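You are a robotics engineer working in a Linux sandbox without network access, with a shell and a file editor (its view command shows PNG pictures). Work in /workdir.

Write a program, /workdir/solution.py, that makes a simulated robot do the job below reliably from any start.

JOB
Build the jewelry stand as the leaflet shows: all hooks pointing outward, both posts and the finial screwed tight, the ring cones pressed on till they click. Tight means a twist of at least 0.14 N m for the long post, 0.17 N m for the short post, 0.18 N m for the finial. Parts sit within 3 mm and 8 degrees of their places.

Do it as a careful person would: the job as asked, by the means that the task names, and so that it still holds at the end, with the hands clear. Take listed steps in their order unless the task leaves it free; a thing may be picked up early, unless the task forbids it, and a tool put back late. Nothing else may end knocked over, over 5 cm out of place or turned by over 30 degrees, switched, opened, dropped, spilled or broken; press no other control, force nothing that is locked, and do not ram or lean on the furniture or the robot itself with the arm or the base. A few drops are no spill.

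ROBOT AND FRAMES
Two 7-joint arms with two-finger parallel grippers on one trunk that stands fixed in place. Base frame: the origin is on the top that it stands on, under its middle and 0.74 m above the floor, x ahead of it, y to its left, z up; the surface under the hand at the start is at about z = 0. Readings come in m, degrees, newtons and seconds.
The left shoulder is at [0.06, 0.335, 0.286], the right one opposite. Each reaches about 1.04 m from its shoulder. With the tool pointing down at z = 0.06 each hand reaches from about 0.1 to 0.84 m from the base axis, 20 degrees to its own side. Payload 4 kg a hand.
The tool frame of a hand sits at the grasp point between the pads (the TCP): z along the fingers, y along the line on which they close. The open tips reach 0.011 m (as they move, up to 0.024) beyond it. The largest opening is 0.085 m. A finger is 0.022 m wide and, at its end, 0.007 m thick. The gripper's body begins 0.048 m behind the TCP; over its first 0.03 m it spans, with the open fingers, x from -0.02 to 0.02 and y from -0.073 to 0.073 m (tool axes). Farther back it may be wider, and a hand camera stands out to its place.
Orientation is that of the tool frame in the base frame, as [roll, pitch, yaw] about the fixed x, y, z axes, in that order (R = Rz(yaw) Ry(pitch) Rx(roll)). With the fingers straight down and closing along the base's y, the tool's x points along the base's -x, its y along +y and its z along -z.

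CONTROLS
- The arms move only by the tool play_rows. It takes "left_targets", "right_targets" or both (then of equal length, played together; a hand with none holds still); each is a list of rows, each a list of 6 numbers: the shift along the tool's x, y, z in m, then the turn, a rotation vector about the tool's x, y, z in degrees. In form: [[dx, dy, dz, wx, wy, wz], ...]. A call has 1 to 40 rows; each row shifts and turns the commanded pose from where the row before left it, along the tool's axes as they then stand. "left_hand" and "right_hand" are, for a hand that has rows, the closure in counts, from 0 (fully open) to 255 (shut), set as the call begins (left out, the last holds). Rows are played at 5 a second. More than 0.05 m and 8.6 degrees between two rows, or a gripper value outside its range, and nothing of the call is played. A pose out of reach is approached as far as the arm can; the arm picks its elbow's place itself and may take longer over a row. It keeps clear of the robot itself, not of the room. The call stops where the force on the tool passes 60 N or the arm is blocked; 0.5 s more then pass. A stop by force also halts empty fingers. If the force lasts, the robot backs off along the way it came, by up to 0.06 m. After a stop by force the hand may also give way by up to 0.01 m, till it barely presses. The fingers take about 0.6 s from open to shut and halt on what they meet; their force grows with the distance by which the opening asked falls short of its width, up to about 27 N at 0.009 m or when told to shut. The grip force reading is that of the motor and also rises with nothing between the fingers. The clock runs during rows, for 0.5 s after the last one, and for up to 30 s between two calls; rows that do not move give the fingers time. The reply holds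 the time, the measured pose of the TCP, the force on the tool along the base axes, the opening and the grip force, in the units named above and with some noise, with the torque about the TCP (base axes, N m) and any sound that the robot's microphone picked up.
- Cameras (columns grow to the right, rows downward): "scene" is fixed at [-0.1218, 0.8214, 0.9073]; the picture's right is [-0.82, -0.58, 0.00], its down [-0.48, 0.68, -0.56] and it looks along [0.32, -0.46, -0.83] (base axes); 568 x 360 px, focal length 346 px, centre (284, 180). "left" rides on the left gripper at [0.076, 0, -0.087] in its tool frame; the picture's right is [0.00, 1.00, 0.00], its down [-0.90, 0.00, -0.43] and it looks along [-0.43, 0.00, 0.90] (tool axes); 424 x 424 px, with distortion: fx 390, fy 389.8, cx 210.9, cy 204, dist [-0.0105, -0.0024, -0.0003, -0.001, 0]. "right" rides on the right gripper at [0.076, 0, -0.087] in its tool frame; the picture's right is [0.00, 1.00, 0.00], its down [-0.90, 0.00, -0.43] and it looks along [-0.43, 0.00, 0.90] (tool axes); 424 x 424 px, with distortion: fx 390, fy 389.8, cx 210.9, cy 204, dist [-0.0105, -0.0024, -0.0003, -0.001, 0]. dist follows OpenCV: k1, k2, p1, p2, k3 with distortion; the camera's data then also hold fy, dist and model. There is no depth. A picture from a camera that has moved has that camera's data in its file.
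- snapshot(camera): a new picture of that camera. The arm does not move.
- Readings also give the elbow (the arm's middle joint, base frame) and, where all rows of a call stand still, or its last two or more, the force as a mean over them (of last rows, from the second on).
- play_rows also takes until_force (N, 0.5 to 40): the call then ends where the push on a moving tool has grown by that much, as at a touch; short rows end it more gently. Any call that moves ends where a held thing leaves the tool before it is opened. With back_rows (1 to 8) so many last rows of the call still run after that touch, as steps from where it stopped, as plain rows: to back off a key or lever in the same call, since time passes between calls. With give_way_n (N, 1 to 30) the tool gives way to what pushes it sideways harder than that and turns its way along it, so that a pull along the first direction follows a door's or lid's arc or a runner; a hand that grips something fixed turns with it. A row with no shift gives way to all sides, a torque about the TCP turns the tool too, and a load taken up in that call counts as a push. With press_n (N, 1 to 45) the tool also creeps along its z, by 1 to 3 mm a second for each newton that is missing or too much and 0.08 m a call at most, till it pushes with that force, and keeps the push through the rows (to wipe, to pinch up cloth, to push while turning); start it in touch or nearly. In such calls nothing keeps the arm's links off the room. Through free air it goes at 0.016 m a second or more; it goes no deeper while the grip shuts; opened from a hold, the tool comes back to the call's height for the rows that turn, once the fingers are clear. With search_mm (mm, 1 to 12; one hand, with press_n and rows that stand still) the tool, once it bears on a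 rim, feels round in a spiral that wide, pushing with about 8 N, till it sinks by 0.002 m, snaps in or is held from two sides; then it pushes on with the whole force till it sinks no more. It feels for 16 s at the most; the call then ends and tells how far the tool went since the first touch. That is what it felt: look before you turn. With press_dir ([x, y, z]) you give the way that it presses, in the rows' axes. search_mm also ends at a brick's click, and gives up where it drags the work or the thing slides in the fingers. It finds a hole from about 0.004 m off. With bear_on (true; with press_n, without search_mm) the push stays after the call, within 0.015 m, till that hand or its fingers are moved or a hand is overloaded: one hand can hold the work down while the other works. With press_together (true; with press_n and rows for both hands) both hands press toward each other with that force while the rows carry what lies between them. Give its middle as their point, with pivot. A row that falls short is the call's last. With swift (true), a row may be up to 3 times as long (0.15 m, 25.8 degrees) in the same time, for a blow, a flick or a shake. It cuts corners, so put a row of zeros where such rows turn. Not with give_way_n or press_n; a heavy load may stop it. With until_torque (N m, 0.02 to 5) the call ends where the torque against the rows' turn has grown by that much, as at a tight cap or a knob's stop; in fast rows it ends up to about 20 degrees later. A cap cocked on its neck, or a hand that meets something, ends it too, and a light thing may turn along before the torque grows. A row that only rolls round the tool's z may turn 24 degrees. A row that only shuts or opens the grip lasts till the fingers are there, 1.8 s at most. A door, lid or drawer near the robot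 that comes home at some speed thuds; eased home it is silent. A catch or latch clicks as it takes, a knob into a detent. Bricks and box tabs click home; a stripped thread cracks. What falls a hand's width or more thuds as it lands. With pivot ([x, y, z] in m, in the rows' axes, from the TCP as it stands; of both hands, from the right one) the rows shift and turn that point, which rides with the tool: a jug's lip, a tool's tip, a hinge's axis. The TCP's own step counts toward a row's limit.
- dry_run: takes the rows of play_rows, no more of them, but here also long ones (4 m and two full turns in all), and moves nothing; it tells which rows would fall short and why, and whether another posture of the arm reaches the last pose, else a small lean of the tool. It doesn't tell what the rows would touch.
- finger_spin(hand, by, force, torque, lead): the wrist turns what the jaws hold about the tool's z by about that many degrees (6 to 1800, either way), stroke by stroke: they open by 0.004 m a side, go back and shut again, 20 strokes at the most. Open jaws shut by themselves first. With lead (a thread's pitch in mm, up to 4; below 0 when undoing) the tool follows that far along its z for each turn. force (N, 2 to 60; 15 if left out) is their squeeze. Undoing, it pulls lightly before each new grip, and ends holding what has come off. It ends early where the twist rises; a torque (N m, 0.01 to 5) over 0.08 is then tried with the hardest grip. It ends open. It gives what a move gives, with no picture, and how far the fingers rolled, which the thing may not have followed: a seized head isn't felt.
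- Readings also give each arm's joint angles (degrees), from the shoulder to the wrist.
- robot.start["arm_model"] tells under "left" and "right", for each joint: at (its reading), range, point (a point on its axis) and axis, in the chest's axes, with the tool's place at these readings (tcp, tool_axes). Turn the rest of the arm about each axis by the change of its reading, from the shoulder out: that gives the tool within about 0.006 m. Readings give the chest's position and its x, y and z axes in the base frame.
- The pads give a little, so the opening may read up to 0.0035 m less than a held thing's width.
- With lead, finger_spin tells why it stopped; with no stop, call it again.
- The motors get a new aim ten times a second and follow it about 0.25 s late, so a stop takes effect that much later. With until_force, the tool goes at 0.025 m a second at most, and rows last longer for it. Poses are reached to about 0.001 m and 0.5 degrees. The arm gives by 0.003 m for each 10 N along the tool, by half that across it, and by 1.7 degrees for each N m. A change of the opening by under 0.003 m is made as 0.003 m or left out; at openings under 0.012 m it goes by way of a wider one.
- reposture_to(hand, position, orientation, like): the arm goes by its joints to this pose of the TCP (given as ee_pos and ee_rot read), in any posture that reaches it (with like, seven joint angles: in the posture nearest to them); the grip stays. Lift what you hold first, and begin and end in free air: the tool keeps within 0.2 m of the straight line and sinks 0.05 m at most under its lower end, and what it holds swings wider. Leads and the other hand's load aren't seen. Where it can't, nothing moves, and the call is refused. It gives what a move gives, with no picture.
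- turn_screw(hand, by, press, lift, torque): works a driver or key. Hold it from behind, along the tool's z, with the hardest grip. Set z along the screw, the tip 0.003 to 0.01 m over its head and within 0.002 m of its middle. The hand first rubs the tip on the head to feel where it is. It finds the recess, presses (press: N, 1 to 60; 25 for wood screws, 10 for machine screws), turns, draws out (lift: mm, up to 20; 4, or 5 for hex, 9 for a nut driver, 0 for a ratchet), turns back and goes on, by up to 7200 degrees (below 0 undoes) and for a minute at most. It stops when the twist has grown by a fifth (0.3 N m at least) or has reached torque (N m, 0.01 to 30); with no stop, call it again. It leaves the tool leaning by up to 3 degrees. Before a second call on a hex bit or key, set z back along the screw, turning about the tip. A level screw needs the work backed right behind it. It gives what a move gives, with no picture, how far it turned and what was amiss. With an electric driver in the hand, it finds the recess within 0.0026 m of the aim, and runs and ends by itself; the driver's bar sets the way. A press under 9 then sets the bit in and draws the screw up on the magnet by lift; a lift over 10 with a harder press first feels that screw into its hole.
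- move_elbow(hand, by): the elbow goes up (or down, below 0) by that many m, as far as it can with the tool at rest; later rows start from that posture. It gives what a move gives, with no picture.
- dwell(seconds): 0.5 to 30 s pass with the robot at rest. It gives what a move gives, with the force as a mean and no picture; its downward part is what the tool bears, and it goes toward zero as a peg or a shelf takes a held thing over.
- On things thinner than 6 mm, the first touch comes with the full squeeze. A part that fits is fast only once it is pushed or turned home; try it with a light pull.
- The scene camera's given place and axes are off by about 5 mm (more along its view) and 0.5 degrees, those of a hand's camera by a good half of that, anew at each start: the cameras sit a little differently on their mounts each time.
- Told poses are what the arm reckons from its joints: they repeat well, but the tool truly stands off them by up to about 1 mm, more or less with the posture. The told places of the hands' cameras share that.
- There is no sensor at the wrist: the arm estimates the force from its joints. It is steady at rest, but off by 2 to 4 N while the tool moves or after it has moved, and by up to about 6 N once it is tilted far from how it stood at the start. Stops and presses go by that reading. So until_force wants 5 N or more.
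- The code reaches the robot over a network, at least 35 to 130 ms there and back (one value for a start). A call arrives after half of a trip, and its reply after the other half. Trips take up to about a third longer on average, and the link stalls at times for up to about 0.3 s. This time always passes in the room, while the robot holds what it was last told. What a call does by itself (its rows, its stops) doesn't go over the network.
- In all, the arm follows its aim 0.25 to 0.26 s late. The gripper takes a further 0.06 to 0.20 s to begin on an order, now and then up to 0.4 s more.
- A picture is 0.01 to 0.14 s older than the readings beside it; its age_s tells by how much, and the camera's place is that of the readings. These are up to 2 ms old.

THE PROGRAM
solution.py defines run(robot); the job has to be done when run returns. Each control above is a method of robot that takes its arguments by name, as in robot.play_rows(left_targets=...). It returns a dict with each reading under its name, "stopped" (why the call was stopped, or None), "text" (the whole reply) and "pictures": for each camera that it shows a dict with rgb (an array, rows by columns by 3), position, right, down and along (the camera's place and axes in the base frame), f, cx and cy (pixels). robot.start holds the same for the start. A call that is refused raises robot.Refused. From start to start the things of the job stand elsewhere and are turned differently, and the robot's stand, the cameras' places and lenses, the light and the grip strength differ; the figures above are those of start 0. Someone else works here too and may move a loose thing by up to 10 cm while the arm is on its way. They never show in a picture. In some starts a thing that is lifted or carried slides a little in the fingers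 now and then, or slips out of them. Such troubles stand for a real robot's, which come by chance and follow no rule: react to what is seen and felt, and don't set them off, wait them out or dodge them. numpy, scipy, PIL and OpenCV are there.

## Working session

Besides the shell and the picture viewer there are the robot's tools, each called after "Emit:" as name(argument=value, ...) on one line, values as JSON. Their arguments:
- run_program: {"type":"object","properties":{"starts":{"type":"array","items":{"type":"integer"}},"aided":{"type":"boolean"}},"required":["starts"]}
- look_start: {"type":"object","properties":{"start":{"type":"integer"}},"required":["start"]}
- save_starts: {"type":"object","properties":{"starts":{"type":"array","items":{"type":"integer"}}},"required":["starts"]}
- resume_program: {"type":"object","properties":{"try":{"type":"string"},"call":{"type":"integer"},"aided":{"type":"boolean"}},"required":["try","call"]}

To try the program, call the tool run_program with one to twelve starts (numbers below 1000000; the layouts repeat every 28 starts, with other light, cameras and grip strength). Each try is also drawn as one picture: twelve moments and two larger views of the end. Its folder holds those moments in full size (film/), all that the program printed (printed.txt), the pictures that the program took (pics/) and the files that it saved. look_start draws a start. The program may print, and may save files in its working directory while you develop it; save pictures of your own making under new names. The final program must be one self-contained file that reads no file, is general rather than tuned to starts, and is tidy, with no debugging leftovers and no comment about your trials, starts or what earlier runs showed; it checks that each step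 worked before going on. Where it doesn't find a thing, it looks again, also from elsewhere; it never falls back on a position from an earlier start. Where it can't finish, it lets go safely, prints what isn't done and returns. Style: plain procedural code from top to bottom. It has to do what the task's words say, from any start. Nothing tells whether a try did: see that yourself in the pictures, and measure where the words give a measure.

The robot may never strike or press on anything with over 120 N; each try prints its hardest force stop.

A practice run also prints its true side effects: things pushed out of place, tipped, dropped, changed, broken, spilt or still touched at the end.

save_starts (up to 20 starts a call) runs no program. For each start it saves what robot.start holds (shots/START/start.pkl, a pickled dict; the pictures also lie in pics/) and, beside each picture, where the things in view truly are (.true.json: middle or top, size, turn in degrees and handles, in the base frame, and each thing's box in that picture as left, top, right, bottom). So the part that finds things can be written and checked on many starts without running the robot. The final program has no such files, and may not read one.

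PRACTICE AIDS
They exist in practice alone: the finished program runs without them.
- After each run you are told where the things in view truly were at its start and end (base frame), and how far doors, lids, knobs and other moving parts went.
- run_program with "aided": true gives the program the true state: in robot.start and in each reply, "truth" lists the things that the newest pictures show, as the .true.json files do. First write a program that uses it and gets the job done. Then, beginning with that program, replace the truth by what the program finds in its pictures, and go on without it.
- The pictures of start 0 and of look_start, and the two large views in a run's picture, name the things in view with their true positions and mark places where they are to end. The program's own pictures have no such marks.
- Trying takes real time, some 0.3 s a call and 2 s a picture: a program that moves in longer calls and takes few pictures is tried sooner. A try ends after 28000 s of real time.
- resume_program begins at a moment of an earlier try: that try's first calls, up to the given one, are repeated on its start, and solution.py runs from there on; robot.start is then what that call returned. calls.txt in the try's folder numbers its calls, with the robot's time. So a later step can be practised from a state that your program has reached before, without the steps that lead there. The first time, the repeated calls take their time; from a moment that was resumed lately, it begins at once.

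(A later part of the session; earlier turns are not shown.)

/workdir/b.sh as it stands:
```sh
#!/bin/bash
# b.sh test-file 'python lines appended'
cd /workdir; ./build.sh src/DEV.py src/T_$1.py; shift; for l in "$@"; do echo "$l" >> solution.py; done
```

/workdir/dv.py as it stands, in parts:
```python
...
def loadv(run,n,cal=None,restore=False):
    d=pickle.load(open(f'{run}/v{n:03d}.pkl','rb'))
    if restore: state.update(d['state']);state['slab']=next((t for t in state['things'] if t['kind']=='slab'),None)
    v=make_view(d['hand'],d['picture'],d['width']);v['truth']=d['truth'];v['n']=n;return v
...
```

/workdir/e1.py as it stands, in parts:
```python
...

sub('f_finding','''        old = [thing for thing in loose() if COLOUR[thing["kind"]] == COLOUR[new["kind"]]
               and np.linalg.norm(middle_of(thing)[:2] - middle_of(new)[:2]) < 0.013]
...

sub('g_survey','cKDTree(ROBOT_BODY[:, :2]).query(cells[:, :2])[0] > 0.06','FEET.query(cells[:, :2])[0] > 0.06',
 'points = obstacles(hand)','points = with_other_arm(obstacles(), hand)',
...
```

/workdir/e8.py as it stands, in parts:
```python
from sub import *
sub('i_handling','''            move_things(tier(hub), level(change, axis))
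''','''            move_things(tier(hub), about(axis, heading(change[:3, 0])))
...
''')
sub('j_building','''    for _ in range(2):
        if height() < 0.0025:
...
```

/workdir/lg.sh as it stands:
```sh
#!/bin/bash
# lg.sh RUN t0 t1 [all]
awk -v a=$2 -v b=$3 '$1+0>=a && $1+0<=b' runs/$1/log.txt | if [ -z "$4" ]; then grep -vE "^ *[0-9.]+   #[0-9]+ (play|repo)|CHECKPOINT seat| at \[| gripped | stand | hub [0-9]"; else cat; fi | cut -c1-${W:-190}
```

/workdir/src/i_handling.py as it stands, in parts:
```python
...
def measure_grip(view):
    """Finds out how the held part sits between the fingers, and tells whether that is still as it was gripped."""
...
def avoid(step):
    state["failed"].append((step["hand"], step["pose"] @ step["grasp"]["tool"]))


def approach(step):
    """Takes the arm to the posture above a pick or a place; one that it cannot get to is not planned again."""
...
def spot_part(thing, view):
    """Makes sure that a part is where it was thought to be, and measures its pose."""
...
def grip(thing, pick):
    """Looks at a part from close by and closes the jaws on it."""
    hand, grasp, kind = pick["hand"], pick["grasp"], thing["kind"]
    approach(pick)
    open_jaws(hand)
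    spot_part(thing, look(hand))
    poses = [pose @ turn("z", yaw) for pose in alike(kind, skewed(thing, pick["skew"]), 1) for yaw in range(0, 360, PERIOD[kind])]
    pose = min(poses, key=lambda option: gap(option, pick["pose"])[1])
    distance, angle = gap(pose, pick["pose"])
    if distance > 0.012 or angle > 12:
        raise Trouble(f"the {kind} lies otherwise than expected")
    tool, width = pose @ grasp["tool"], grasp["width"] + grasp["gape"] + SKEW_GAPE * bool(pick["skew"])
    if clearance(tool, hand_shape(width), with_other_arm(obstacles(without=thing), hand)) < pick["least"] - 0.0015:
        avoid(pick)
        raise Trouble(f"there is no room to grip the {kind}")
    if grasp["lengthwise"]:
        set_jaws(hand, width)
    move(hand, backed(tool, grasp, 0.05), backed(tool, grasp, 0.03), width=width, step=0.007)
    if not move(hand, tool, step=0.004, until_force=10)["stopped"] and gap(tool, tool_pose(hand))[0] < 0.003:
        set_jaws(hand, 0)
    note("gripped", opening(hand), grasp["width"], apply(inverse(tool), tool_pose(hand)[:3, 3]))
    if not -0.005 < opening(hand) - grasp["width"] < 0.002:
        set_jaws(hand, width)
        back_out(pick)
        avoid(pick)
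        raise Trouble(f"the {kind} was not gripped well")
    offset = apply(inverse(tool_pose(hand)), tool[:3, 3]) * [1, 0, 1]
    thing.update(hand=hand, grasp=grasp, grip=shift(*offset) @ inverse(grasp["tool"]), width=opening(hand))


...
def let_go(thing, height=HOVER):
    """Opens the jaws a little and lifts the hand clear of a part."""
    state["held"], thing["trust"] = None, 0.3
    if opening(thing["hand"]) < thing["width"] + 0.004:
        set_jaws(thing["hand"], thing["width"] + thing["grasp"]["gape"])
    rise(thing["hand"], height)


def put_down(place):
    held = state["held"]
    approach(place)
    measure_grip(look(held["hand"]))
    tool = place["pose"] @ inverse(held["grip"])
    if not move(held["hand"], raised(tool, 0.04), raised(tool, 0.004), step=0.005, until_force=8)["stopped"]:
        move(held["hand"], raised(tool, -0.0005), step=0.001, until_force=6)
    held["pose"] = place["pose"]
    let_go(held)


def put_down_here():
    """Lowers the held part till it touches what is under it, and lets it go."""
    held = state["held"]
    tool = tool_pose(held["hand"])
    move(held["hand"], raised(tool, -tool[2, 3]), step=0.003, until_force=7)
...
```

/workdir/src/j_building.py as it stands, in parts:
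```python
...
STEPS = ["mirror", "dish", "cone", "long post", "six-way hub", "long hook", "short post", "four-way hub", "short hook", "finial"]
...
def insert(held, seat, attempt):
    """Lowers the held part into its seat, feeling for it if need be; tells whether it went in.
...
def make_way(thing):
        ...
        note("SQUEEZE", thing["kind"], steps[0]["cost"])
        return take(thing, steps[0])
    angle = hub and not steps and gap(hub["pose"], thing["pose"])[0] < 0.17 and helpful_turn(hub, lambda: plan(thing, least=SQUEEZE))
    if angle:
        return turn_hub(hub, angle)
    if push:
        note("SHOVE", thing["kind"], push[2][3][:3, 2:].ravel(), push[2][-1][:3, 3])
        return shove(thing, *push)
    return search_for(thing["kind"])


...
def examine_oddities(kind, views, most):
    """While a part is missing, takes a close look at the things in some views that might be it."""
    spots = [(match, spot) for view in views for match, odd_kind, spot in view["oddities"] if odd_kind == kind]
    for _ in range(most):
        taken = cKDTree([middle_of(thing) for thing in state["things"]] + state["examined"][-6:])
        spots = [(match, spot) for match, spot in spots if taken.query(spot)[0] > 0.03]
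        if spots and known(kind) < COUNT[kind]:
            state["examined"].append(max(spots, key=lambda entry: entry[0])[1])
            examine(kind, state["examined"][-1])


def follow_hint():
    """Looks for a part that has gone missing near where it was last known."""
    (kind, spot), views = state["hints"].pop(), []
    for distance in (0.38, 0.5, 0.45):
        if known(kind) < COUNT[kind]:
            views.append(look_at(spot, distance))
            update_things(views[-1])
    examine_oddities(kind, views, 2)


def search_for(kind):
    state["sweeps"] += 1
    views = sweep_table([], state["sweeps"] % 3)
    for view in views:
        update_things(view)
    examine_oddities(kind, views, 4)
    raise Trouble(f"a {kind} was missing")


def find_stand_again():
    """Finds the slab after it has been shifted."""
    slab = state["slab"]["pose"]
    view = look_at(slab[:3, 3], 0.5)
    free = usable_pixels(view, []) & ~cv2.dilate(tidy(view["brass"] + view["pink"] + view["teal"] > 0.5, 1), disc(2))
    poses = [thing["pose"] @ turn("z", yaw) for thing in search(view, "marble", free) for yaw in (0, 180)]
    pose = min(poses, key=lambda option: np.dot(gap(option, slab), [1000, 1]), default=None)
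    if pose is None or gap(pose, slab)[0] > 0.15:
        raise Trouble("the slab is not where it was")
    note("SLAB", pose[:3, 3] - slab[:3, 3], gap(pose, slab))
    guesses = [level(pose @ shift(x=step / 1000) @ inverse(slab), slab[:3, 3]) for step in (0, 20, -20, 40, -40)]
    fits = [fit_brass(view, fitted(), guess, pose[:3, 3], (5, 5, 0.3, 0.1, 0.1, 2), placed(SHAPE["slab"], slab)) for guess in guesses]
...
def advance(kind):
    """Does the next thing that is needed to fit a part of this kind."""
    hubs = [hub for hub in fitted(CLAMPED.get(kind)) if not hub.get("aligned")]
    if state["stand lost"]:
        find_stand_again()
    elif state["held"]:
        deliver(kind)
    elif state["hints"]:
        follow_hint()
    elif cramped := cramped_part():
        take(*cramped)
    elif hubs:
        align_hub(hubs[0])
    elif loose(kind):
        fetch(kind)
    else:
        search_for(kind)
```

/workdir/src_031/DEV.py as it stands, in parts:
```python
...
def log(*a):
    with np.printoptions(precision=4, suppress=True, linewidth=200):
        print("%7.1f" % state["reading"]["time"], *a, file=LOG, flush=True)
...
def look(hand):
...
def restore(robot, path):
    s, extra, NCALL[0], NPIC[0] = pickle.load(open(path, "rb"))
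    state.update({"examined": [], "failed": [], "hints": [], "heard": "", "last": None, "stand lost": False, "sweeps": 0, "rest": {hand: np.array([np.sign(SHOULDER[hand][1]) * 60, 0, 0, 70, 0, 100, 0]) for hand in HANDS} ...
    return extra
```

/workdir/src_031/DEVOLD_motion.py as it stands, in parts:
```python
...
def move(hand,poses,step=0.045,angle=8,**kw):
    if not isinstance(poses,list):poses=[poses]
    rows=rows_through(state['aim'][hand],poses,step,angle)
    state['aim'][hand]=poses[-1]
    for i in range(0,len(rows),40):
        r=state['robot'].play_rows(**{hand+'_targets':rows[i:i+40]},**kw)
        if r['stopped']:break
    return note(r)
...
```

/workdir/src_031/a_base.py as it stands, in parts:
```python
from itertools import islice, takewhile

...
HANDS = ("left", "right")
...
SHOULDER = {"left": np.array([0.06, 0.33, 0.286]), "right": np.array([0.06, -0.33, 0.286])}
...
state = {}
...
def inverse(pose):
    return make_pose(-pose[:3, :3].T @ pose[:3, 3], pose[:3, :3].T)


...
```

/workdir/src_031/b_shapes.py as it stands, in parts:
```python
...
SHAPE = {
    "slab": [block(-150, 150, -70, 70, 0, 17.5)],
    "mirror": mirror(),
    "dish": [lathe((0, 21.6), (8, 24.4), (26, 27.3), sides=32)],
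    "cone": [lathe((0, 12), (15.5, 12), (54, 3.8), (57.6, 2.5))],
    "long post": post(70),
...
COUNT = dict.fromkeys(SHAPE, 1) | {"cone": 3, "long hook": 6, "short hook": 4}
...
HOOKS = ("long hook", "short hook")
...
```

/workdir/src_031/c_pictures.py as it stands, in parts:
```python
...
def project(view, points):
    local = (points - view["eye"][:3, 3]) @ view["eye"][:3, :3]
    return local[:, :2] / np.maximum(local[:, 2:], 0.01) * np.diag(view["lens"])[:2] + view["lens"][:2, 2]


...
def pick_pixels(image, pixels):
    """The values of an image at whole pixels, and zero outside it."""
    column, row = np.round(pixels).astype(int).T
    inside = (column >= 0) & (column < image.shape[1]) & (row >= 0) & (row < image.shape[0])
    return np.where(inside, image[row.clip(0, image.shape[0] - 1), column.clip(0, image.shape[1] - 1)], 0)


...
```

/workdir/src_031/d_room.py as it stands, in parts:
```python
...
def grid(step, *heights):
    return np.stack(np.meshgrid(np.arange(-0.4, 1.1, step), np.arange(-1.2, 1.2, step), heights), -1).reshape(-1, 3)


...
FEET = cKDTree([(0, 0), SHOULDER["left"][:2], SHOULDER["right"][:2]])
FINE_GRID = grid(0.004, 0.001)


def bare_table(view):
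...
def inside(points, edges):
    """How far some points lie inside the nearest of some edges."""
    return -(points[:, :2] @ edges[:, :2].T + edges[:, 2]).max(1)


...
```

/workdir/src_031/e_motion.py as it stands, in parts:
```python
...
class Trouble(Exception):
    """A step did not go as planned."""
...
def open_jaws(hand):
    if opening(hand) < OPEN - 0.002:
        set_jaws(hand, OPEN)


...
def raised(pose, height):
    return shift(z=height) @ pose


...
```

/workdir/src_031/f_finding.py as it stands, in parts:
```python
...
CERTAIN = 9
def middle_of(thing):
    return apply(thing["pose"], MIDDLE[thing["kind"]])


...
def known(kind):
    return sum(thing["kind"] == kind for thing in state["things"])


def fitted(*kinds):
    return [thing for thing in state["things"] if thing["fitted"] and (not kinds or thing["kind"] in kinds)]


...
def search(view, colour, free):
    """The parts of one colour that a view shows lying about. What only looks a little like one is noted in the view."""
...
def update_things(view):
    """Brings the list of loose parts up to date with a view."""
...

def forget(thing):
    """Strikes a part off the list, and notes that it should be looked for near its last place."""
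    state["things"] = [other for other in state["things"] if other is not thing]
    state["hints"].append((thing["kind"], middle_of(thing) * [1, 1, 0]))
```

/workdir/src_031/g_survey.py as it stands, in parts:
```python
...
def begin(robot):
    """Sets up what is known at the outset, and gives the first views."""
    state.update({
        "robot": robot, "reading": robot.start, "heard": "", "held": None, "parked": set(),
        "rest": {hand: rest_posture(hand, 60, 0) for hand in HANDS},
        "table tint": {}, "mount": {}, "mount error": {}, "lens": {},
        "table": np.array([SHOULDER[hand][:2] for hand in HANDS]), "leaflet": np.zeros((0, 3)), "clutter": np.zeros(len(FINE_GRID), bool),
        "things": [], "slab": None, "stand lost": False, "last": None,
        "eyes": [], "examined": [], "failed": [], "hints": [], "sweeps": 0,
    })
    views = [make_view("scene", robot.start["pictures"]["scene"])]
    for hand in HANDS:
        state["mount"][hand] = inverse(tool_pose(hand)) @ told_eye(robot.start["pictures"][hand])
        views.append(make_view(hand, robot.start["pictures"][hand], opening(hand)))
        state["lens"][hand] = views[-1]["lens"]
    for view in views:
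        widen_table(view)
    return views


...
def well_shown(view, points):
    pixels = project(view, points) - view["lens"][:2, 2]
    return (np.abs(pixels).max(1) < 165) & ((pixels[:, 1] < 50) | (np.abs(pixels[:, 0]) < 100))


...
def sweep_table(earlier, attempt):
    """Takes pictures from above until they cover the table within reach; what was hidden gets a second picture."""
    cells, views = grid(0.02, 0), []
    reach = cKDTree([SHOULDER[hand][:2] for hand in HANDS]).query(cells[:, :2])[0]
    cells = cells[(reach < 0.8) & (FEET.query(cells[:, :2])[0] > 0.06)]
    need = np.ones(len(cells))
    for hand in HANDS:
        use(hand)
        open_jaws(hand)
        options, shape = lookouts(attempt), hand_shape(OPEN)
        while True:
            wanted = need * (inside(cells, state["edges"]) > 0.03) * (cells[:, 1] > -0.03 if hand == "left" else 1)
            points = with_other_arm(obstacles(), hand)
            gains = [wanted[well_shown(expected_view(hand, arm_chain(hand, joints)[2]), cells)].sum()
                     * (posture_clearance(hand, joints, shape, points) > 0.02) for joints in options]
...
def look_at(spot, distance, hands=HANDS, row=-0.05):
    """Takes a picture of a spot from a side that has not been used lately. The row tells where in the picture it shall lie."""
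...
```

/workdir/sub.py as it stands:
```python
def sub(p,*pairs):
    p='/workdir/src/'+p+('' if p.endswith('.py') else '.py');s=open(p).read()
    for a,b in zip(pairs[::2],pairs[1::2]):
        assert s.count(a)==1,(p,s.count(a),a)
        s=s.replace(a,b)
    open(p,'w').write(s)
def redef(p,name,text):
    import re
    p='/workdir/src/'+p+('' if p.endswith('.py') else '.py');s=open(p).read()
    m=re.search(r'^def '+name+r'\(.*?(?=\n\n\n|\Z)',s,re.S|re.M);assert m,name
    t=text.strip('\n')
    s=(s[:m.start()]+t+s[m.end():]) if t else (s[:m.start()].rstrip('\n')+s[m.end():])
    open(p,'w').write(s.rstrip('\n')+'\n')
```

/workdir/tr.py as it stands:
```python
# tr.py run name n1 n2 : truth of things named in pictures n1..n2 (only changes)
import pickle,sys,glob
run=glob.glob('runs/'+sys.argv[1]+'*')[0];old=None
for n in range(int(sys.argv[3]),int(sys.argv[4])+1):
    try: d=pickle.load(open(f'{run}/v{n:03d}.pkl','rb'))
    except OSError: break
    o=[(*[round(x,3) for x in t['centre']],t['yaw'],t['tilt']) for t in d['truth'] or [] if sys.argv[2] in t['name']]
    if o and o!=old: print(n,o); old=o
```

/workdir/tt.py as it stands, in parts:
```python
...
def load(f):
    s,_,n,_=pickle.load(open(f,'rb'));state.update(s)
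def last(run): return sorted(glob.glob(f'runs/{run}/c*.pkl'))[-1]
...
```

```bash
cd /workdir && ./lg.sh 031_start60 1700 2200 | grep -v "picture" | head -60; grep -h -B3 "no clear way" runs/031_start{57,59,62,75}/log.txt | grep -v CHECKP | cut -c1-260 | head -50
```

```text
 1711.1 spot short hook 0.8571 1.0 [ 0.2023 -0.2027  0.0069]
 1711.1 TROUBLE the short hook lies otherwise than expected
 1711.1 CHECKPOINT short hook 688
 1711.1 PLAN short hook [('l', [89], 0, 34, [0.2, -0.2]), ('l', [89], 0, 123, [0.29, 0.29])]
 1715.9 spot short hook 0.927 1.0 [ 0.2023 -0.2028  0.0069]
 1723.5 CHECKPOINT short hook 694
 1723.5   REFUSED reposture_to [ 0.301 -0.083  0.176] [ 61.  17.   0. 123.   7.  10. -58.] from [ 90.  38.  -2. 115. -96. -28.  52.] reposture_to was refused: it found no way there; nothing 
 1723.5   REFUSED reposture_to [ 0.228 -0.212  0.16 ] [ 75.  28.  -1. 119. -45.  -9.  -3.] from [ 90.  38.  -2. 115. -96. -28.  52.] reposture_to was refused: it found no way there; nothing 
 1727.3   #696 DROP reposture_to ['left_ee_pos: [0.2022, -0.2135, 0.1139]', 'left_gripper_width: 0.085', 'right_ee_pos: [0.3881, -0.4493, 0.5096]', 'right_gripper_width: 0.0402']
 1727.3 TROUBLE the short hook slipped out of the fingers
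 1727.3 CHECKPOINT short hook 696
 1727.3 CHECKPOINT short hook 696
 1735.2 TROUBLE there was no way to fit a short hook
 1735.2 CHECKPOINT short hook 699
 1764.9 EXAMINED short hook 0.2336 [ 0.1289 -0.0682 -0.4305  0.5523  0.8933  0.0039]
 1779.2 EXAMINED short hook 0.2063 [ 0.0652  0.5641 -0.7488  0.2912 -0.6596  0.0122]
 1779.2 CHECKPOINT short hook 715
 1801.8 EXAMINED short hook 0.3035 [-0.7227  0.1208 -0.275   0.3608 -0.6341  0.0106]
 1810.0 EXAMINED short hook 0.4046 [-0.1672  0.2957 -0.4472  0.7075 -0.8787  0.0075]
 1810.0 CHECKPOINT short hook 729
 1858.2 EXAMINED short hook 0.4353 [-0.5187  0.575  -0.0008  0.2295  0.855   0.0471]
 1873.1 EXAMINED short hook 0.3353 [-0.5964  0.5923  0.0457  0.2257 -0.8014  0.0631]
 1880.8 EXAMINED short hook 0 None
 1880.8 TROUBLE a short hook was missing
 1880.8 CHECKPOINT short hook 762
 1950.6 EXAMINED short hook 0 None
 1950.6 GROWN 0.02 3
 1968.6   REFUSED reposture_to [-0.086  0.14   0.169] [106.  40.  -0.  75.  -1.  76.  -6.] from [106.  25.  -2.  82.  10.  78.  -5.] reposture_to was refused: it found no way there; nothing 
 1969.8   REFUSED reposture_to [-0.086  0.14   0.169] [106.  40.  -0.  75.  -1.  76.  -6.] from [104.  33.  -4.  78.   6.  78.  -7.] reposture_to was refused: it found no way there; nothing 
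 1970.8   REFUSED reposture_to [-0.086  0.14   0.169] [106.  40.  -0.  75.  -1.  76.  -6.] from [104.  37.  -4.  77.   4.  77.  -8.] reposture_to was refused: it found no way there; nothing 
 1971.8   REFUSED reposture_to [-0.086  0.14   0.169] [106.  40.  -0.  75.  -1.  76.  -6.] from [104.  39.  -4.  76.   3.  77.  -8.] reposture_to was refused: it found no way there; nothing 
 1971.8 travel reposture_to was refused: it found no way there; nothing moved
 1972.8   REFUSED reposture_to [-0.086  0.14   0.169] [106.  40.  -0.  75.  -1.  76.  -6.] from [105.  39.  -2.  74.   0.  79.  -6.] reposture_to was refused: it found no way there; nothing 
 1973.6   REFUSED reposture_to [-0.086  0.14   0.169] [106.  40.  -0.  75.  -1.  76.  -6.] from [105.  40.  -2.  74.   0.  78.  -6.] reposture_to was refused: it found no way there; nothing 
 1974.5   REFUSED reposture_to [-0.086  0.14   0.169] [106.  40.  -0.  75.  -1.  76.  -6.] from [105.  40.  -2.  75.   0.  77.  -6.] reposture_to was refused: it found no way there; nothing 
 1975.3   REFUSED reposture_to [-0.086  0.14   0.169] [106.  40.  -0.  75.  -1.  76.  -6.] from [105.  40.  -2.  75.   0.  76.  -6.] reposture_to was refused: it found no way there; nothing 
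 1975.3 travel reposture_to was refused: it found no way there; nothing moved
 1978.0   REFUSED reposture_to [-0.086  0.14   0.169] [106.  40.  -0.  75.  -1.  76.  -6.] from [105.  39.  -2.  74.   0.  78.  -7.] reposture_to was refused: it found no way there; nothing 
 1978.9   REFUSED reposture_to [-0.086  0.14   0.169] [106.  40.  -0.  75.  -1.  76.  -6.] from [105.  40.  -2.  75.   0.  77.  -7.] reposture_to was refused: it found no way there; nothing 
 1979.8   REFUSED reposture_to [-0.086  0.14   0.169] [106.  40.  -0.  75.  -1.  76.  -6.] from [105.  40.  -2.  75.   0.  77.  -7.] reposture_to was refused: it found no way there; nothing 
 1980.6   REFUSED reposture_to [-0.086  0.14   0.169] [106.  40.  -0.  75.  -1.  76.  -6.] from [105.  40.  -2.  75.   0.  76.  -7.] reposture_to was refused: it found no way there; nothing 
 1980.6 travel reposture_to was refused: it found no way there; nothing moved
 1980.6 TROUBLE the right arm finds no clear way
 1980.6 CHECKPOINT short hook 809
 1980.6 GROWN 0.02 2
 2045.4 EXAMINED short hook 0.4603 [ 0.2672  0.2994 -0.2725  0.6749  0.9243  0.0032]
 2056.8 GROWN 0.02 2
 2071.2 EXAMINED short hook 0.1511 [-0.0304  0.0939 -0.7123 -0.0562 -0.7012  0.0092]
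 2071.2 GROWN 0.02 1
 2090.6 EXAMINED short hook 0.1756 [ 0.9454  0.283   0.1716  0.5613  0.2771 -0.002 ]
 2102.8 EXAMINED short hook 0.231 [ 0.8425  0.3567  0.4505  0.2964 -0.2953  0.0047]
 2102.8 TROUBLE a short hook was missing
 2102.8 CHECKPOINT short hook 856
 2168.5 EXAMINED short hook 0 None
 2178.9 EXAMINED short hook 0.3944 [0.8894 0.5845 0.3915 0.2277 0.2361 0.0457]
 2178.9 TROUBLE a short hook was missing
 2178.9 CHECKPOINT short hook 885
  955.1   REFUSED reposture_to [ 0.152 -0.102  0.103] [96. 55. -2. 76. 29. 87. 20.] from [96. 55. -2. 76. 30. 87. 20.] reposture_to was refused: it found no way there; nothing moved
  955.1   REFUSED reposture_to [ 0.152 -0.102  0.104] [96. 55. -2. 76. 30. 87. 20.] from [96. 55. -2. 76. 30. 87. 20.] reposture_to was refused: it found no way there; nothing moved
  955.1 travel reposture_to was refused: it found no way there; nothing moved
  955.1 TROUBLE the left arm finds no clear way
--
  989.8   #413 repost l  [0.1317, -0.1114, 0.1164] F [0.0, -0.2, -0.6] w 0.0239 2.0 
  989.8   REFUSED reposture_to [ 0.15  -0.102  0.1  ] [  97.   55.    0.   76.   28.   86. -159.] from [  99.   51.    3.   77.   22.   83. -157.] reposture_to was refused: it found no way there; nothing moved
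  989.8 travel reposture_to was refused: it found no way there; nothing moved
  989.8 TROUBLE the left arm finds no clear way
--
 1002.4   REFUSED reposture_to [0.106 0.241 0.089] [ 27.  37.  -0. 136. -14.  51.  -2.] from [ 26.  36.  -1. 136. -13.  52.  -3.] reposture_to was refused: it found no way there; nothing moved
 1002.4   REFUSED reposture_to [0.106 0.242 0.091] [ 27.  37.  -1. 136. -13.  52.  -3.] from [ 26.  36.  -1. 136. -13.  52.  -3.] reposture_to was refused: it found no way there; nothing moved
 1002.4 travel reposture_to was refused: it found no way there; nothing moved
 1002.4 TROUBLE the left arm finds no clear way
--
  214.6   #101 repost l  [0.1528, -0.1616, 0.1061] F [1.6, 0.2, 1.0] w 0.0241 1.0 
  214.6   REFUSED reposture_to [ 0.151 -0.161  0.106] [104.  47.   0.  94.  49.  63.  42.] from [103.  47.  -2.  94.  50.  64.  42.] reposture_to was refused: it found no way there; nothing moved
  214.6 travel reposture_to was refused: it found no way there; nothing moved
  214.6 TROUBLE the left arm finds no clear way
--
  687.9   #286 repost r  [0.1551, -0.2981, 0.0896] F [-0.3, 2.0, 2.4] w 0.0853 1.0 
  687.9   REFUSED reposture_to [ 0.155 -0.298  0.089] [-11.  32.   1. 139. -14.  47.  -2.] from [-11.  32.   2. 139. -14.  47.  -2.] reposture_to was refused: it found no way there; nothing moved
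  687.9 travel reposture_to was refused: it found no way there; nothing moved
  687.9 TROUBLE the right arm finds no clear way
--
  930.7   REFUSED reposture_to [ 0.106 -0.129  0.181] [ 104.   48.    2.   73.   27.   91. -144.] from [ 104.   47.    2.   73.   27.   91. -144.] reposture_to was refused: it found no way there; nothing moved
  930.7   REFUSED reposture_to [ 0.106 -0.128  0.182] [ 104.   47.    2.   73.   27.   91. -144.] from [ 104.   47.    2.   73.   27.   91. -144.] reposture_to was refused: it found no way there; nothing moved
  930.7 travel reposture_to was refused: it found no way there; nothing moved
  930.7 TROUBLE the left arm finds no clear way
--
  422.3   REFUSED reposture_to [ 0.045 -0.136  0.127] [ 103.   57.    2.   61.   14.   97. -157.] from [ 103.   52.    2.   64.   12.   92. -157.] reposture_to was refused: it found no way there; nothing moved
  422.3   REFUSED reposture_to [ 0.04  -0.139  0.136] [ 103.   54.    2.   63.   13.   95. -157.] from [ 103.   52.    2.   64.   12.   92. -157.] reposture_to was refused: it found no way there; nothing moved
  422.3 travel reposture_to was refused: it found no way there; nothing moved
  422.3 TROUBLE the left arm finds no clear way
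--
  442.1   #206 repost l  [0.0748, -0.1084, 0.1045] F [-0.6, 0.1, -2.6] w 0.0338 2.0 
  442.1   REFUSED reposture_to [ 0.074 -0.107  0.104] [105.  44.   0.  90.  26.  69.  34.] from [102.  44.  -3.  90.  28.  70.  32.] reposture_to was refused: it found no way there; nothing moved
  442.1 travel reposture_to was refused: it found no way there; nothing moved
  442.1 TROUBLE the left arm finds no clear way
--
  448.3   REFUSED reposture_to [ 0.075 -0.108  0.099] [104.  45.  -1.  90.  26.  68. -61.] from [104.  45.  -1.  90.  27.  68. -56.] reposture_to was refused: it found no way there; nothing moved
  448.3   REFUSED reposture_to [ 0.075 -0.108  0.097] [104.  45.  -1.  90.  27.  68. -58.] from [104.  45.  -1.  90.  27.  68. -56.] reposture_to was refused: it found no way there; nothing moved
  448.3 travel reposture_to was refused: it found no way there; nothing moved
  448.3 TROUBLE the left arm finds no clear way
--
 1792.0   #728 repost r  [0.0567, 0.1434, 0.1219] F [1.0, 1.2, -1.6] w 0.0853 1.0 
 1792.0   REFUSED reposture_to [0.055 0.143 0.122] [103.  55.  -0.  65.  20.  92.  26.] from [102.  55.  -2.  65.  21.  92.  25.] reposture_to was refused: it found no way there; nothing moved
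 1792.0 travel reposture_to was refused: it found no way there; nothing moved
 1792.0 TROUBLE the right arm finds no clear way
--
```

```bash
cd /workdir && cat t50.py t51.py pv.py; ./lg.sh 031_start60 1720 1860 | grep picture | awk '{printf "%s:%s ",$1,$4}'
```

```text
# t50.py run x y z n1 n2 : crops of a spot in those pictures that show it
exec(open('tt.py').read())
run='runs/'+sys.argv[1];spot=np.array([[float(a) for a in sys.argv[2:5]]]);ims=[]
for n in range(int(sys.argv[5]),int(sys.argv[6])+1):
    try: v=loadv(run,n,restore=True)
    except OSError: break
    p=project(v,spot)[0].round().astype(int)
    if p.min()>10 and p.max()<414:
        im=cv2.getRectSubPix(bgr(v,1),(120,120),(float(p[0]),float(p[1])));im=cv2.resize(im,None,fx=2,fy=2,interpolation=cv2.INTER_CUBIC)
        cv2.putText(im,str(n),(3,14),0,0.5,(0,255,255),1);ims.append(im)
        if len(ims)>=int(os.environ.get('M',10)): break
mont(ims,'tmp/a.png',cols=5)
exec(open('tt.py').read())
run='runs/'+sys.argv[1]
load(last(sys.argv[1]))
_judge=judge
def judge(view,kind,pose,free,evidence):
    r=_judge(view,kind,pose,free,evidence)
    if os.environ.get('J') and np.linalg.norm(middle_of(r)[:2]-eval(os.environ['J']))<0.06: print('   ',kind,middle_of(r).round(3),r['pose'][2,:3].round(1),'m %.2f shown %.2f gain %.0f green %.2f'%(r['match'],r['shown'],r['gain'],r['green']))
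    return r
for n in sys.argv[2:]:
    v=loadv(run,int(n),restore=True)
    f=search(v,'metal',usable_pixels(v,fitted()))
    print(n,[(t['kind'],middle_of(t).round(3).tolist(),t['pose'][2,:3].round(1).tolist(),round(float(t['match']),2)) for t in f],'ODD',[(round(float(m),2),k,s.round(2).tolist()) for m,k,s in v['oddities'] if 'hook' in k])
# pv.py run n1 n2 ... : pictures with overlay of things
exec(open('dv.py').read())
run=glob.glob('runs/'+sys.argv[1]+'*')[0];ims=[];z=float(os.environ.get('Z',1));crop=eval(os.environ.get('C','None'))
for n in sys.argv[2:]:
    v=loadv(run,int(n),restore=True);h=state['held']
    if h and h['hand']==v['camera']: h['pose']=v['tool']@h['grip']
    im=bgr(v,z) if os.environ.get('N') else show_things(v,state['things'],z)
    if crop: im=im[int(crop[1]*z):int(crop[3]*z),int(crop[0]*z):int(crop[2]*z)].copy()
    cv2.putText(im,n,(3,14),0,0.5,(0,255,255),1);ims.append(im)
mont(ims,'tmp/a.png',cols=int(os.environ.get('K',3)))
1735.2:119 1740.9:120 1745.4:121 1753.8:122 1760.2:123 1764.9:124 1773.7:125 1779.2:126 1782.9:127 1787.5:128 1792.6:129 1799.2:130 1801.8:131 1805.3:132 1810.0:133 1814.5:134 1817.4:135 1820.0:136 1826.9:137 1829.3:138 1834.8:139 1837.7:140 1841.8:141 1854.1:142 1858.2:143 
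```

```bash
cd /workdir && python t50.py 031_start60 0.16 -0.255 0.007 118 170; J="(0.16,-0.255)" python t51.py 031_start60 119 120 | cut -c1-300; ./lg.sh 031_start60 1723 1736 all
```

```text
119 [] ODD [(0.69, 'short hook', [0.56, 0.48, 0.01]), (0.22, 'short hook', [0.31, 0.63, 0.01]), (0.38, 'short hook', [0.3, 0.66, 0.02]), (0.38, 'short hook', [0.31, 0.57, 0.02])]
120 [] ODD [(0.42, 'short hook', [0.41, 0.5, 0.02]), (0.19, 'short hook', [0.09, 0.36, 0.01]), (0.63, 'short hook', [0.1, 0.33, 0.01])]
 1723.5   #694 play_r l  [0.1866, -0.1896, 0.0866] F [0.1, -0.5, -1.2] w 0.014  
 1723.5 CHECKPOINT short hook 694
 1723.5   REFUSED reposture_to [ 0.301 -0.083  0.176] [ 61.  17.   0. 123.   7.  10. -58.] from [ 90.  38.  -2. 115. -96. -28.  52.] reposture_to was refused: it found no way there; nothing 
 1723.5   REFUSED reposture_to [ 0.228 -0.212  0.16 ] [ 75.  28.  -1. 119. -45.  -9.  -3.] from [ 90.  38.  -2. 115. -96. -28.  52.] reposture_to was refused: it found no way there; nothing 
 1727.3   #696 play_r l {'hand': 0} [0.2022, -0.2135, 0.1139] F [0.6, -0.8, 1.1] w 0.085  
 1727.3   #696 DROP reposture_to ['left_ee_pos: [0.2022, -0.2135, 0.1139]', 'left_gripper_width: 0.085', 'right_ee_pos: [0.3881, -0.4493, 0.5096]', 'right_gripper_width: 0.0402']
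 1727.3 TROUBLE the short hook slipped out of the fingers
 1727.3 CHECKPOINT short hook 696
 1727.3 CHECKPOINT short hook 696
 1732.0   #697 repost l  [0.4959, -0.0149, 0.1646] F [-1.0, -1.8, -0.3] w 0.085 1.0 
 1735.2   #698 repost l  [0.4391, 0.4684, 0.1976] F [0.7, -2.3, 0.5] w 0.085 1.0 
 1735.2   #699 picture 119 left
 1735.2 TROUBLE there was no way to fit a short hook
 1735.2 CHECKPOINT short hook 699
```

View /workdir/tmp/a.png

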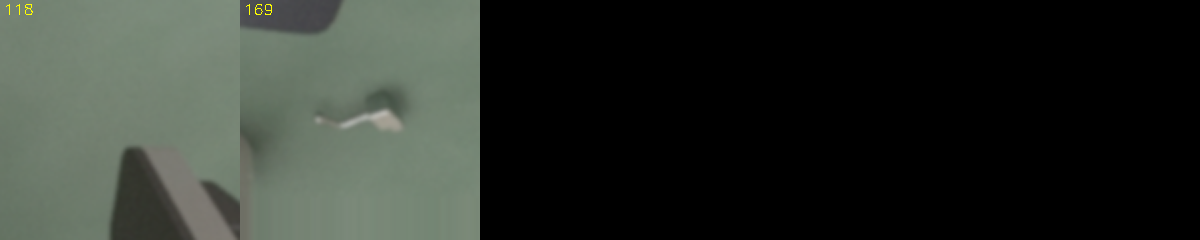

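```bash
cd /workdir && ./lg.sh 031_start58 1425 1490 | head -50
```

```text
 1426.3   #573 picture 108 left
 1426.3 EXAMINED short hook 0.5876 [-0.4452  0.5034  0.2404  0.1779  0.8625  0.0131]
 1426.3 TROUBLE the short hook does not look as expected
 1426.3 CHECKPOINT short hook 573
 1428.9   #575 picture 109 left
 1428.9 CHECKPOINT short hook 575
 1428.9 PLAN short hook [('l', [76], 0, 15, [0.5, 0.18]), ('l', [76], 0, 77, [0.24, -0.14])]
 1435.7   #577 picture 110 left
 1435.7 spot short hook 0.6704 1.0 [0.491  0.1845 0.0307]
 1435.7 TROUBLE the short hook lies otherwise than expected
 1435.7 CHECKPOINT short hook 577
 1435.7 PLAN short hook [('l', [50], 0, 184, [0.49, 0.18]), ('l', [50], 0, 57, [0.5, 0.19]), ('r', [39], 0, 13, [0.5, 0.19]), ('r', [39], 0, 124, [0.24, -0.14])]
 1442.0   #580 picture 111 left
 1442.0 TROUBLE the short hook is not where it was
 1442.0 CHECKPOINT short hook 580
 1442.0 CHECKPOINT short hook 580
 1442.0 PLAN short hook [('l', [76], 0, 13, [0.5, 0.18]), ('l', [76], 0, 77, [0.24, -0.14])]
 1447.9   #583 picture 112 left
 1447.9 spot short hook 0.6671 1.0 [0.4911 0.1847 0.0307]
 1447.9 TROUBLE the short hook lies otherwise than expected
 1447.9 CHECKPOINT short hook 583
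 1447.9 PLAN short hook [('l', [50], 0, 184, [0.49, 0.18]), ('l', [50], 0, 57, [0.5, 0.19]), ('r', [39], 0, 13, [0.5, 0.19]), ('r', [39], 0, 124, [0.24, -0.14])]
 1454.0   #586 picture 113 left
 1454.0 TROUBLE the short hook is not where it was
 1454.0 CHECKPOINT short hook 586
 1454.0 CHECKPOINT short hook 586
 1454.0 PLAN short hook [('l', [76], 0, 13, [0.5, 0.18]), ('l', [76], 0, 77, [0.24, -0.14])]
 1460.1   #589 picture 114 left
 1460.1 spot short hook 0.6382 1.0 [0.491  0.1847 0.0307]
 1460.1 TROUBLE the short hook lies otherwise than expected
 1460.1 CHECKPOINT short hook 589
 1460.1 PLAN short hook [('l', [50], 0, 184, [0.49, 0.18]), ('l', [50], 0, 57, [0.5, 0.19]), ('r', [39], 0, 13, [0.5, 0.19]), ('r', [39], 0, 124, [0.24, -0.14])]
 1466.3   #592 picture 115 left
 1466.3 TROUBLE the short hook is not where it was
 1466.3 CHECKPOINT short hook 592
 1466.3 CHECKPOINT short hook 592
 1466.3 PLAN short hook [('l', [76], 0, 13, [0.5, 0.18]), ('l', [76], 0, 77, [0.24, -0.14])]
 1472.3   #595 picture 116 left
 1472.3 spot short hook 0.6748 1.0 [0.4909 0.1845 0.0307]
 1472.3 TROUBLE the short hook lies otherwise than expected
 1472.3 CHECKPOINT short hook 595
 1472.3 PLAN short hook [('l', [50], 0, 184, [0.49, 0.18]), ('l', [50], 0, 57, [0.5, 0.19]), ('r', [39], 0, 13, [0.5, 0.19]), ('r', [39], 0, 124, [0.24, -0.14])]
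 1478.4   #598 picture 117 left
 1478.4 TROUBLE the short hook is not where it was
 1478.4 CHECKPOINT short hook 598
 1478.4 CHECKPOINT short hook 598
 1478.4 PLAN short hook [('l', [76], 0, 12, [0.5, 0.18]), ('l', [76], 0, 77, [0.24, -0.14])]
 1484.6   #601 picture 118 left
 1484.6 spot short hook 0.7782 1.0 [0.5028 0.1777 0.0117]
```

```bash
cd /workdir && python t50.py 031_start58 0.5 0.18 0.01 104 119; ./lg.sh 031_start58 1340 1426 | head -30; ./lg.sh 031_start58 1484 1512 | head -30; python tr.py 031_start58 "short hook" 110 111 | head
```

```text
 1342.9   #539 picture 97 left
 1342.9 sits short hook 0.5374 stuck 0.5473 [0.0002 0.0001 0.0011] 0.792
 1342.9 CHECKPOINT short hook 539
 1342.9 CHECKPOINT short hook 539
 1342.9 PLAN short hook [('l', [1], 0, 17, [0.36, 0.2]), ('l', [1], 0, 576, [0.5, 0.18]), ('l', [76], 0, 19, [0.5, 0.18]), ('l', [76], 0, 75, [0.24, -0.14])]
 1348.7   #542 picture 98 left
 1348.7 spot short hook 0.5973 1.0 [0.3581 0.1994 0.0068]
 1353.3   #544 picture 99 left
 1357.9   #546 picture 100 left
 1357.9 EXAMINED short hook 0.751 [ 0.6282  0.3594  0.7737  0.2012 -0.0818  0.0095]
 1357.9 TROUBLE the short hook does not look as expected
 1357.9 CHECKPOINT short hook 546
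 1357.9 CHECKPOINT short hook 546
 1357.9 PLAN short hook [('l', [5], 0, 65, [0.36, 0.2]), ('l', [5], 0, 621, [0.4, 0.18]), ('l', [77], 0, 4, [0.4, 0.18]), ('l', [77], 0, 92, [0.24, -0.14])]
 1363.4   #548 picture 101 left
 1363.4 spot short hook 0.421 1.0 [0.3597 0.202  0.0093]
 1367.5   #550 picture 102 left
 1373.0   #552 picture 103 left
 1373.0 EXAMINED short hook 0.773 [ 0.6172  0.3587  0.7864  0.2003 -0.0246  0.0073]
 1373.0 TROUBLE the short hook does not look as expected
 1373.0 CHECKPOINT short hook 552
 1373.0 CHECKPOINT short hook 552
 1373.0 PLAN short hook [('l', [1], 0, 74, [0.36, 0.2]), ('l', [1], 0, 576, [0.5, 0.18]), ('l', [76], 0, 19, [0.5, 0.18]), ('l', [76], 0, 75, [0.24, -0.14])]
 1382.0   #554 picture 104 left
 1382.0 spot short hook 0.5302 1.0 [0.3584 0.2    0.0072]
 1390.3 CHECKPOINT short hook 558
 1399.4   #561 picture 105 left
 1399.4 grip short hook 0.8 [-0.0005 -0.0001 -0.0004] 2.1877
 1406.7 CHECKPOINT short hook 565
 1406.7 PLAN short hook [('l', [76], 0, 10, [0.5, 0.18]), ('l', [76], 0, 77, [0.24, -0.14])]
 1484.6   #601 picture 118 left
 1484.6 spot short hook 0.7782 1.0 [0.5028 0.1777 0.0117]
 1491.3 CHECKPOINT short hook 605
 1500.0   #610 picture 119 left
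 1500.0 grip short hook 0.6203 [ 0.0009 -0.0003  0.0006] 1.2544
 1511.2   #617 picture 120 left
 1511.2 sits short hook 0.5954 stuck 0.5649 [0.0004 0.0001 0.0016] 2.2901
 1511.2 CHECKPOINT finial 617
110 [(0.489, 0.186, 0.008, 152.0, 32), (0.29, -0.093, 0.174, 86.0, 0), (0.279, -0.204, 0.174, -97.0, 0), (0.34, -0.154, 0.174, -4.0, 0)]
```

View /workdir/tmp/a.png

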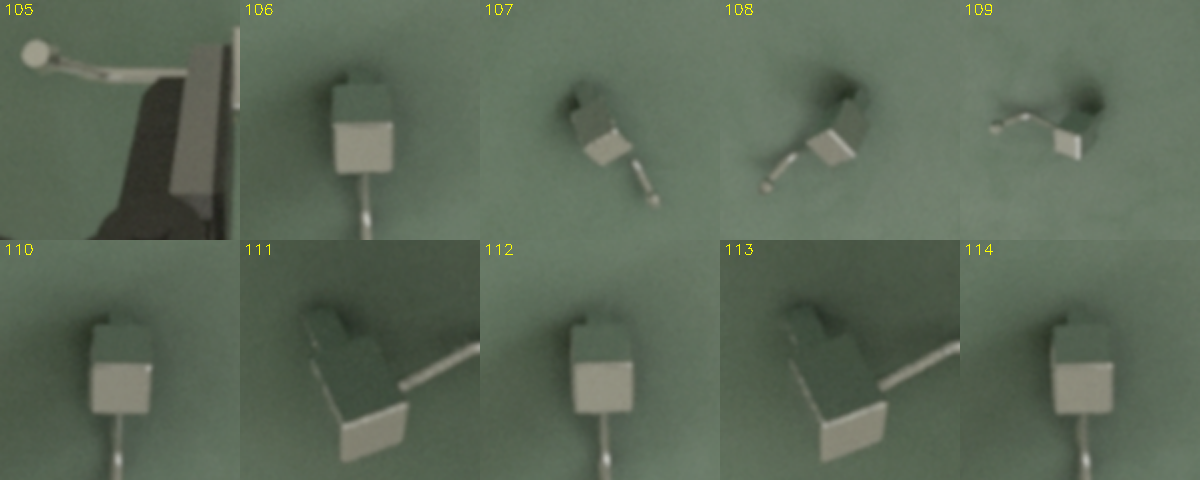

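```bash
cd /workdir && python - <<'E'
import glob,re
for f in sorted(glob.glob('runs/02[6-9]*/log.txt')+glob.glob('runs/03*/log.txt')):
    L=[l for l in open(f) if not re.search(r'#\d+ |CHECKPOINT| at \[| stand | hub ',l)]
    out=[]
    for i,l in enumerate(L):
        if ' spot ' in l and 'hook' in l:
            m=float(re.search(r'hook ([\d.]+)',l)[1]); placed='PLAN' in L[i-1] and ' grip ' in L[i-2]
            if m<0.66: out.append(('P' if placed else '')+l.split()[2][0]+'%.2f'%m+('>'+L[i+1].split()[4][:4] if 'EXAM' in L[i+1] else ''))
    if out: print(f[5:-8],*out)
E
```

```text
026_start13 l0.40>0.78
026_start14 s0.63
026_start2 l0.66
027_start12 l0.15>0.49 l0.08>0.31
027_start15 Ps0.62
027_start16 s0.64
027_start17 s0.60>0.74 s0.59 s0.65
027_start18 l0.19>0.59 Pl0.61>0.86 Pl0.66 Pl0.59>0.92
027_start20 l0.63 l0.36>0.18 Ps0.58>0.70 s0.56
028_start12 l0.62>0.88 l0.14>0.47
029_start12 l0.44>0.83 Pl0.66
030_start24 Ps0.65 Ps0.65
030_start26 l0.23>0.36 s0.66 s0.65
030_start27 s0.57>0.48 s0.38>0.32 s0.22>0.52 s0.14>0.49 s0.36>0.71
030_start46 Pl0.64
030_start47 Pl0.65
031_start56 Pl0.64 s0.08>0.46
031_start57 l0.32>0.89 l0.57>0.43 l0.28>0.88
031_start58 s0.60>0.75 s0.42>0.77 s0.53 Ps0.62 s0.64
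031_start59 s0.61>0.74 s0.50 s0.64
031_start63 l0.48>0
031_start75 Ps0.56>0.75 s0.51
```

```bash
cd /workdir && python - <<'E'
from sub import *
redef('f_finding','forget','''
def forget(thing):
    """Strikes a part off the list and notes its last place, to look there if it is missed; first of all if it has been in hand."""
    state["things"] = [other for other in state["things"] if other is not thing]
    hints = state["hints"][thing["kind"]]
    hints.insert(0 if "grip" in thing else len(hints), middle_of(thing) * [1, 1, 0])
''')
sub('f_finding','''def fitted(*kinds):''','''def missing(kind):
    return known(kind) < COUNT[kind]


def fitted(*kinds):''')
sub('g_survey','"hints": [], "sweeps"','"hints": {kind: [] for kind in SHAPE}, "doubts": 0, "sweeps"',
'''    cells, views = grid(0.02, 0), []
    reach = cKDTree([SHOULDER[hand][:2] for hand in HANDS]).query(cells[:, :2])[0]
    cells = cells[(reach < 0.8) & (FEET.query(cells[:, :2])[0] > 0.06)]
    need = np.ones(len(cells))
''','''    cells, need, views = WITHIN_REACH, np.ones(len(WITHIN_REACH)), []
''')
sub('d_room','''FINE_GRID = grid(0.004, 0.001)
''','''FINE_GRID = grid(0.004, 0.001)
WITHIN_REACH = np.array([cell for cell in grid(0.02, 0) if 0.06 < FEET.query(cell[:2])[0] < 0.8])
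''')
redef('j_building','follow_hint','''
def follow_hint(kind):
    """Looks for a part that has gone missing near where it was last known."""
    spot, views = state["hints"][kind].pop(0), []
    for distance in (0.38, 0.5, 0.45):
        if missing(kind):
            views.append(look_at(spot, distance))
            update_things(views[-1])
    examine_oddities(kind, views, 2)
''')
redef('j_building','search_for','''
def search_for(kind):
    """Looks all over the table for a part, then into the corners that those pictures have left out."""
    state["sweeps"] += 1
    views, cells = sweep_table([], state["sweeps"] % 3), WITHIN_REACH[inside(WITHIN_REACH, state["edges"]) > 0.03]
    for view in views:
        update_things(view)
    for _ in range(10):
        for view in views:
            cells = cells[~well_shown(view, cells) | (pick_pixels(view["pale"], project(view, cells)) > 0)]
        if not missing(kind) or not len(cells):
            break
        spot = cells[np.argmax(cKDTree(cells).query_ball_point(cells, 0.1, return_length=True))]
        cells = cells[np.linalg.norm(cells - spot, axis=1) > 0.12]
        with suppress(Trouble):
            views.append(look_at(spot, 0.4))
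            update_things(views[-1])
    examine_oddities(kind, views, 4)
    raise Trouble(f"a {kind} was missing")
''')
sub('j_building','if spots and known(kind) < COUNT[kind]:','if spots and missing(kind):','''    elif state["hints"]:
        follow_hint()
''','''    elif lost:
        follow_hint(lost[0])
''','''    if state["stand lost"]:
        find''','''    lost = [other for other in STEPS if missing(other) and state["hints"][other]]
    if state["stand lost"]:
        find''')
sub('a_base','from itertools import','from contextlib import suppress\nfrom itertools import')
sub('i_handling','''    open_jaws(hand)
    spot_part(thing, look(hand))
''','''    open_jaws(hand)
    state["doubts"] += 1
    if state["doubts"] > 2:
        avoid(pick)
    spot_part(thing, look(hand))
''','''        avoid(pick)
        raise Trouble(f"the {kind} was not gripped well")
''','''        avoid(pick)
        thing["trust"] = 0.3
        raise Trouble(f"the {kind} was not gripped well")
    state["doubts"] = 0
''','''    """Looks at a part from close by and closes the jaws on it."""''','''    """Looks at a part from close by and closes the jaws on it. After two tries in vain, each further one is made from another side."""''',
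'''    measure_grip(look(held["hand"]))
    tool = place''','''    sure = measure_grip(look(held["hand"]))
    tool = place''','''    held["pose"] = place["pose"]
    let_go(held)
''','''    held["pose"] = place["pose"]
    let_go(held)
    if sure and held["kind"] in HOOKS:
        held["trust"] = CERTAIN
''')
sub('DEV','"hints": [], ','"doubts": 0, ','    return extra','    if isinstance(state["hints"], list): state["hints"] = {k: [s for kk, s in state["hints"] if kk == k] for k in SHAPE}\n    return extra')
E
sed -i 's/state.update(s)$/state.update({"doubts":0}|s)\n    if isinstance(state["hints"], list): state["hints"] = {k: [p for kk, p in state["hints"] if kk == k] for k in SHAPE}/' tt.py; python final.py; grep -n "CERTAIN" src/[a-z]_*.py; grep -n "def pick_pixels" -A8 src/c_pictures.py; grep -n "def project" -A8 src/c_pictures.py
```

```text
undefined set() 2128 lines; longest 163
src/f_finding.py:5:CERTAIN = 9
src/g_survey.py:111:        found = {"kind": kind, "pose": pose, "fitted": False, "match": match, "trust": CERTAIN}
src/i_handling.py:135:    if match < (0.45 if thing["trust"] == CERTAIN else 0.62) or shown < 0.4:
src/i_handling.py:200:        held["trust"] = CERTAIN
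src/j_building.py:148:    part.update(pose=pose, fitted=False, trust=CERTAIN)
src/j_building.py:293:        view, thing["trust"] = look_at(middle_of(thing), 0.3), thing["trust"] * (thing["trust"] == CERTAIN)
98:def pick_pixels(image, pixels):
99-    """The values of an image at whole pixels, and zero outside it."""
100-    column, row = np.round(pixels).astype(int).T
101-    inside = (column >= 0) & (column < image.shape[1]) & (row >= 0) & (row < image.shape[0])
102-    return np.where(inside, image[row.clip(0, image.shape[0] - 1), column.clip(0, image.shape[1] - 1)], 0)
103-
104-
105-def sample(image, pixels):
106-    return cv2.remap(image, pixels.astype(np.float32), None, cv2.INTER_LINEAR, borderMode=cv2.BORDER_REPLICATE)
75:def project(view, points):
76-    local = (points - view["eye"][:3, 3]) @ view["eye"][:3, :3]
77-    return local[:, :2] / np.maximum(local[:, 2:], 0.01) * np.diag(view["lens"])[:2] + view["lens"][:2, 2]
78-
79-
80-def back_project(view, pixels, height):
81-    """Where the rays through some pixels meet a level plane."""
82-    pixels = np.atleast_2d(pixels)
83-    rays = np.c_[(pixels - view["lens"][:2, 2]) / np.diag(view["lens"])[:2], np.ones(len(pixels))] @ view["eye"][:3, :3].T
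```

```bash
cd /workdir && python - <<'E'
from sub import *
redef('i_handling','put_down','''
def put_down(place):
    """Sets the held part on the table. A hook does not roll, so its pose is then well known."""
    held = state["held"]
    approach(place)
    as_gripped = measure_grip(look(held["hand"]))
    tool = place["pose"] @ inverse(held["grip"])
    stopped = move(held["hand"], raised(tool, 0.04), raised(tool, 0.004), step=0.005, until_force=8)["stopped"]
    if not stopped:
        move(held["hand"], raised(tool, -0.0005), step=0.001, until_force=6)
    held["pose"] = place["pose"]
    let_go(held)
    if as_gripped and not stopped and held["kind"] in HOOKS:
        held["trust"] = CERTAIN
''')
E
python final.py; ./b.sh a 'RESUME="/workdir/runs/031_start60/c0762.pkl"'; cat > t63.py <<'E'
exec(open('tt.py').read())
load('runs/031_start60/c0762.pkl')
V=[loadv('runs/031_start60',n) for n in range(134,142)]
def sweep_table(a,b): return list(V)
def update_things(v): pass
def look_at(spot,d): print(spot);raise Trouble('x')
def examine_oddities(*a): pass
try: search_for('short hook')
except Trouble as e: print(e)
print(state['table'].min(0),state['table'].max(0))
E
python t63.py; ./b.sh a
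```

```text
undefined set() 2130 lines; longest 163
2231 solution.py
[ 0.36 -0.38  0.  ]
[ 0.56 -0.36  0.  ]
[ 0.18 -0.24  0.  ]
[0.66 0.14 0.  ]
[0.64 0.4  0.  ]
[ 0.36 -0.18  0.  ]
[ 0.08 -0.12  0.  ]
[0.28 0.16 0.  ]
[ 0.28 -0.04  0.  ]
[ 0.68 -0.26  0.  ]
a short hook was missing
[-0.074  -0.4917] [0.7791 0.9993]
2231 solution.py
```

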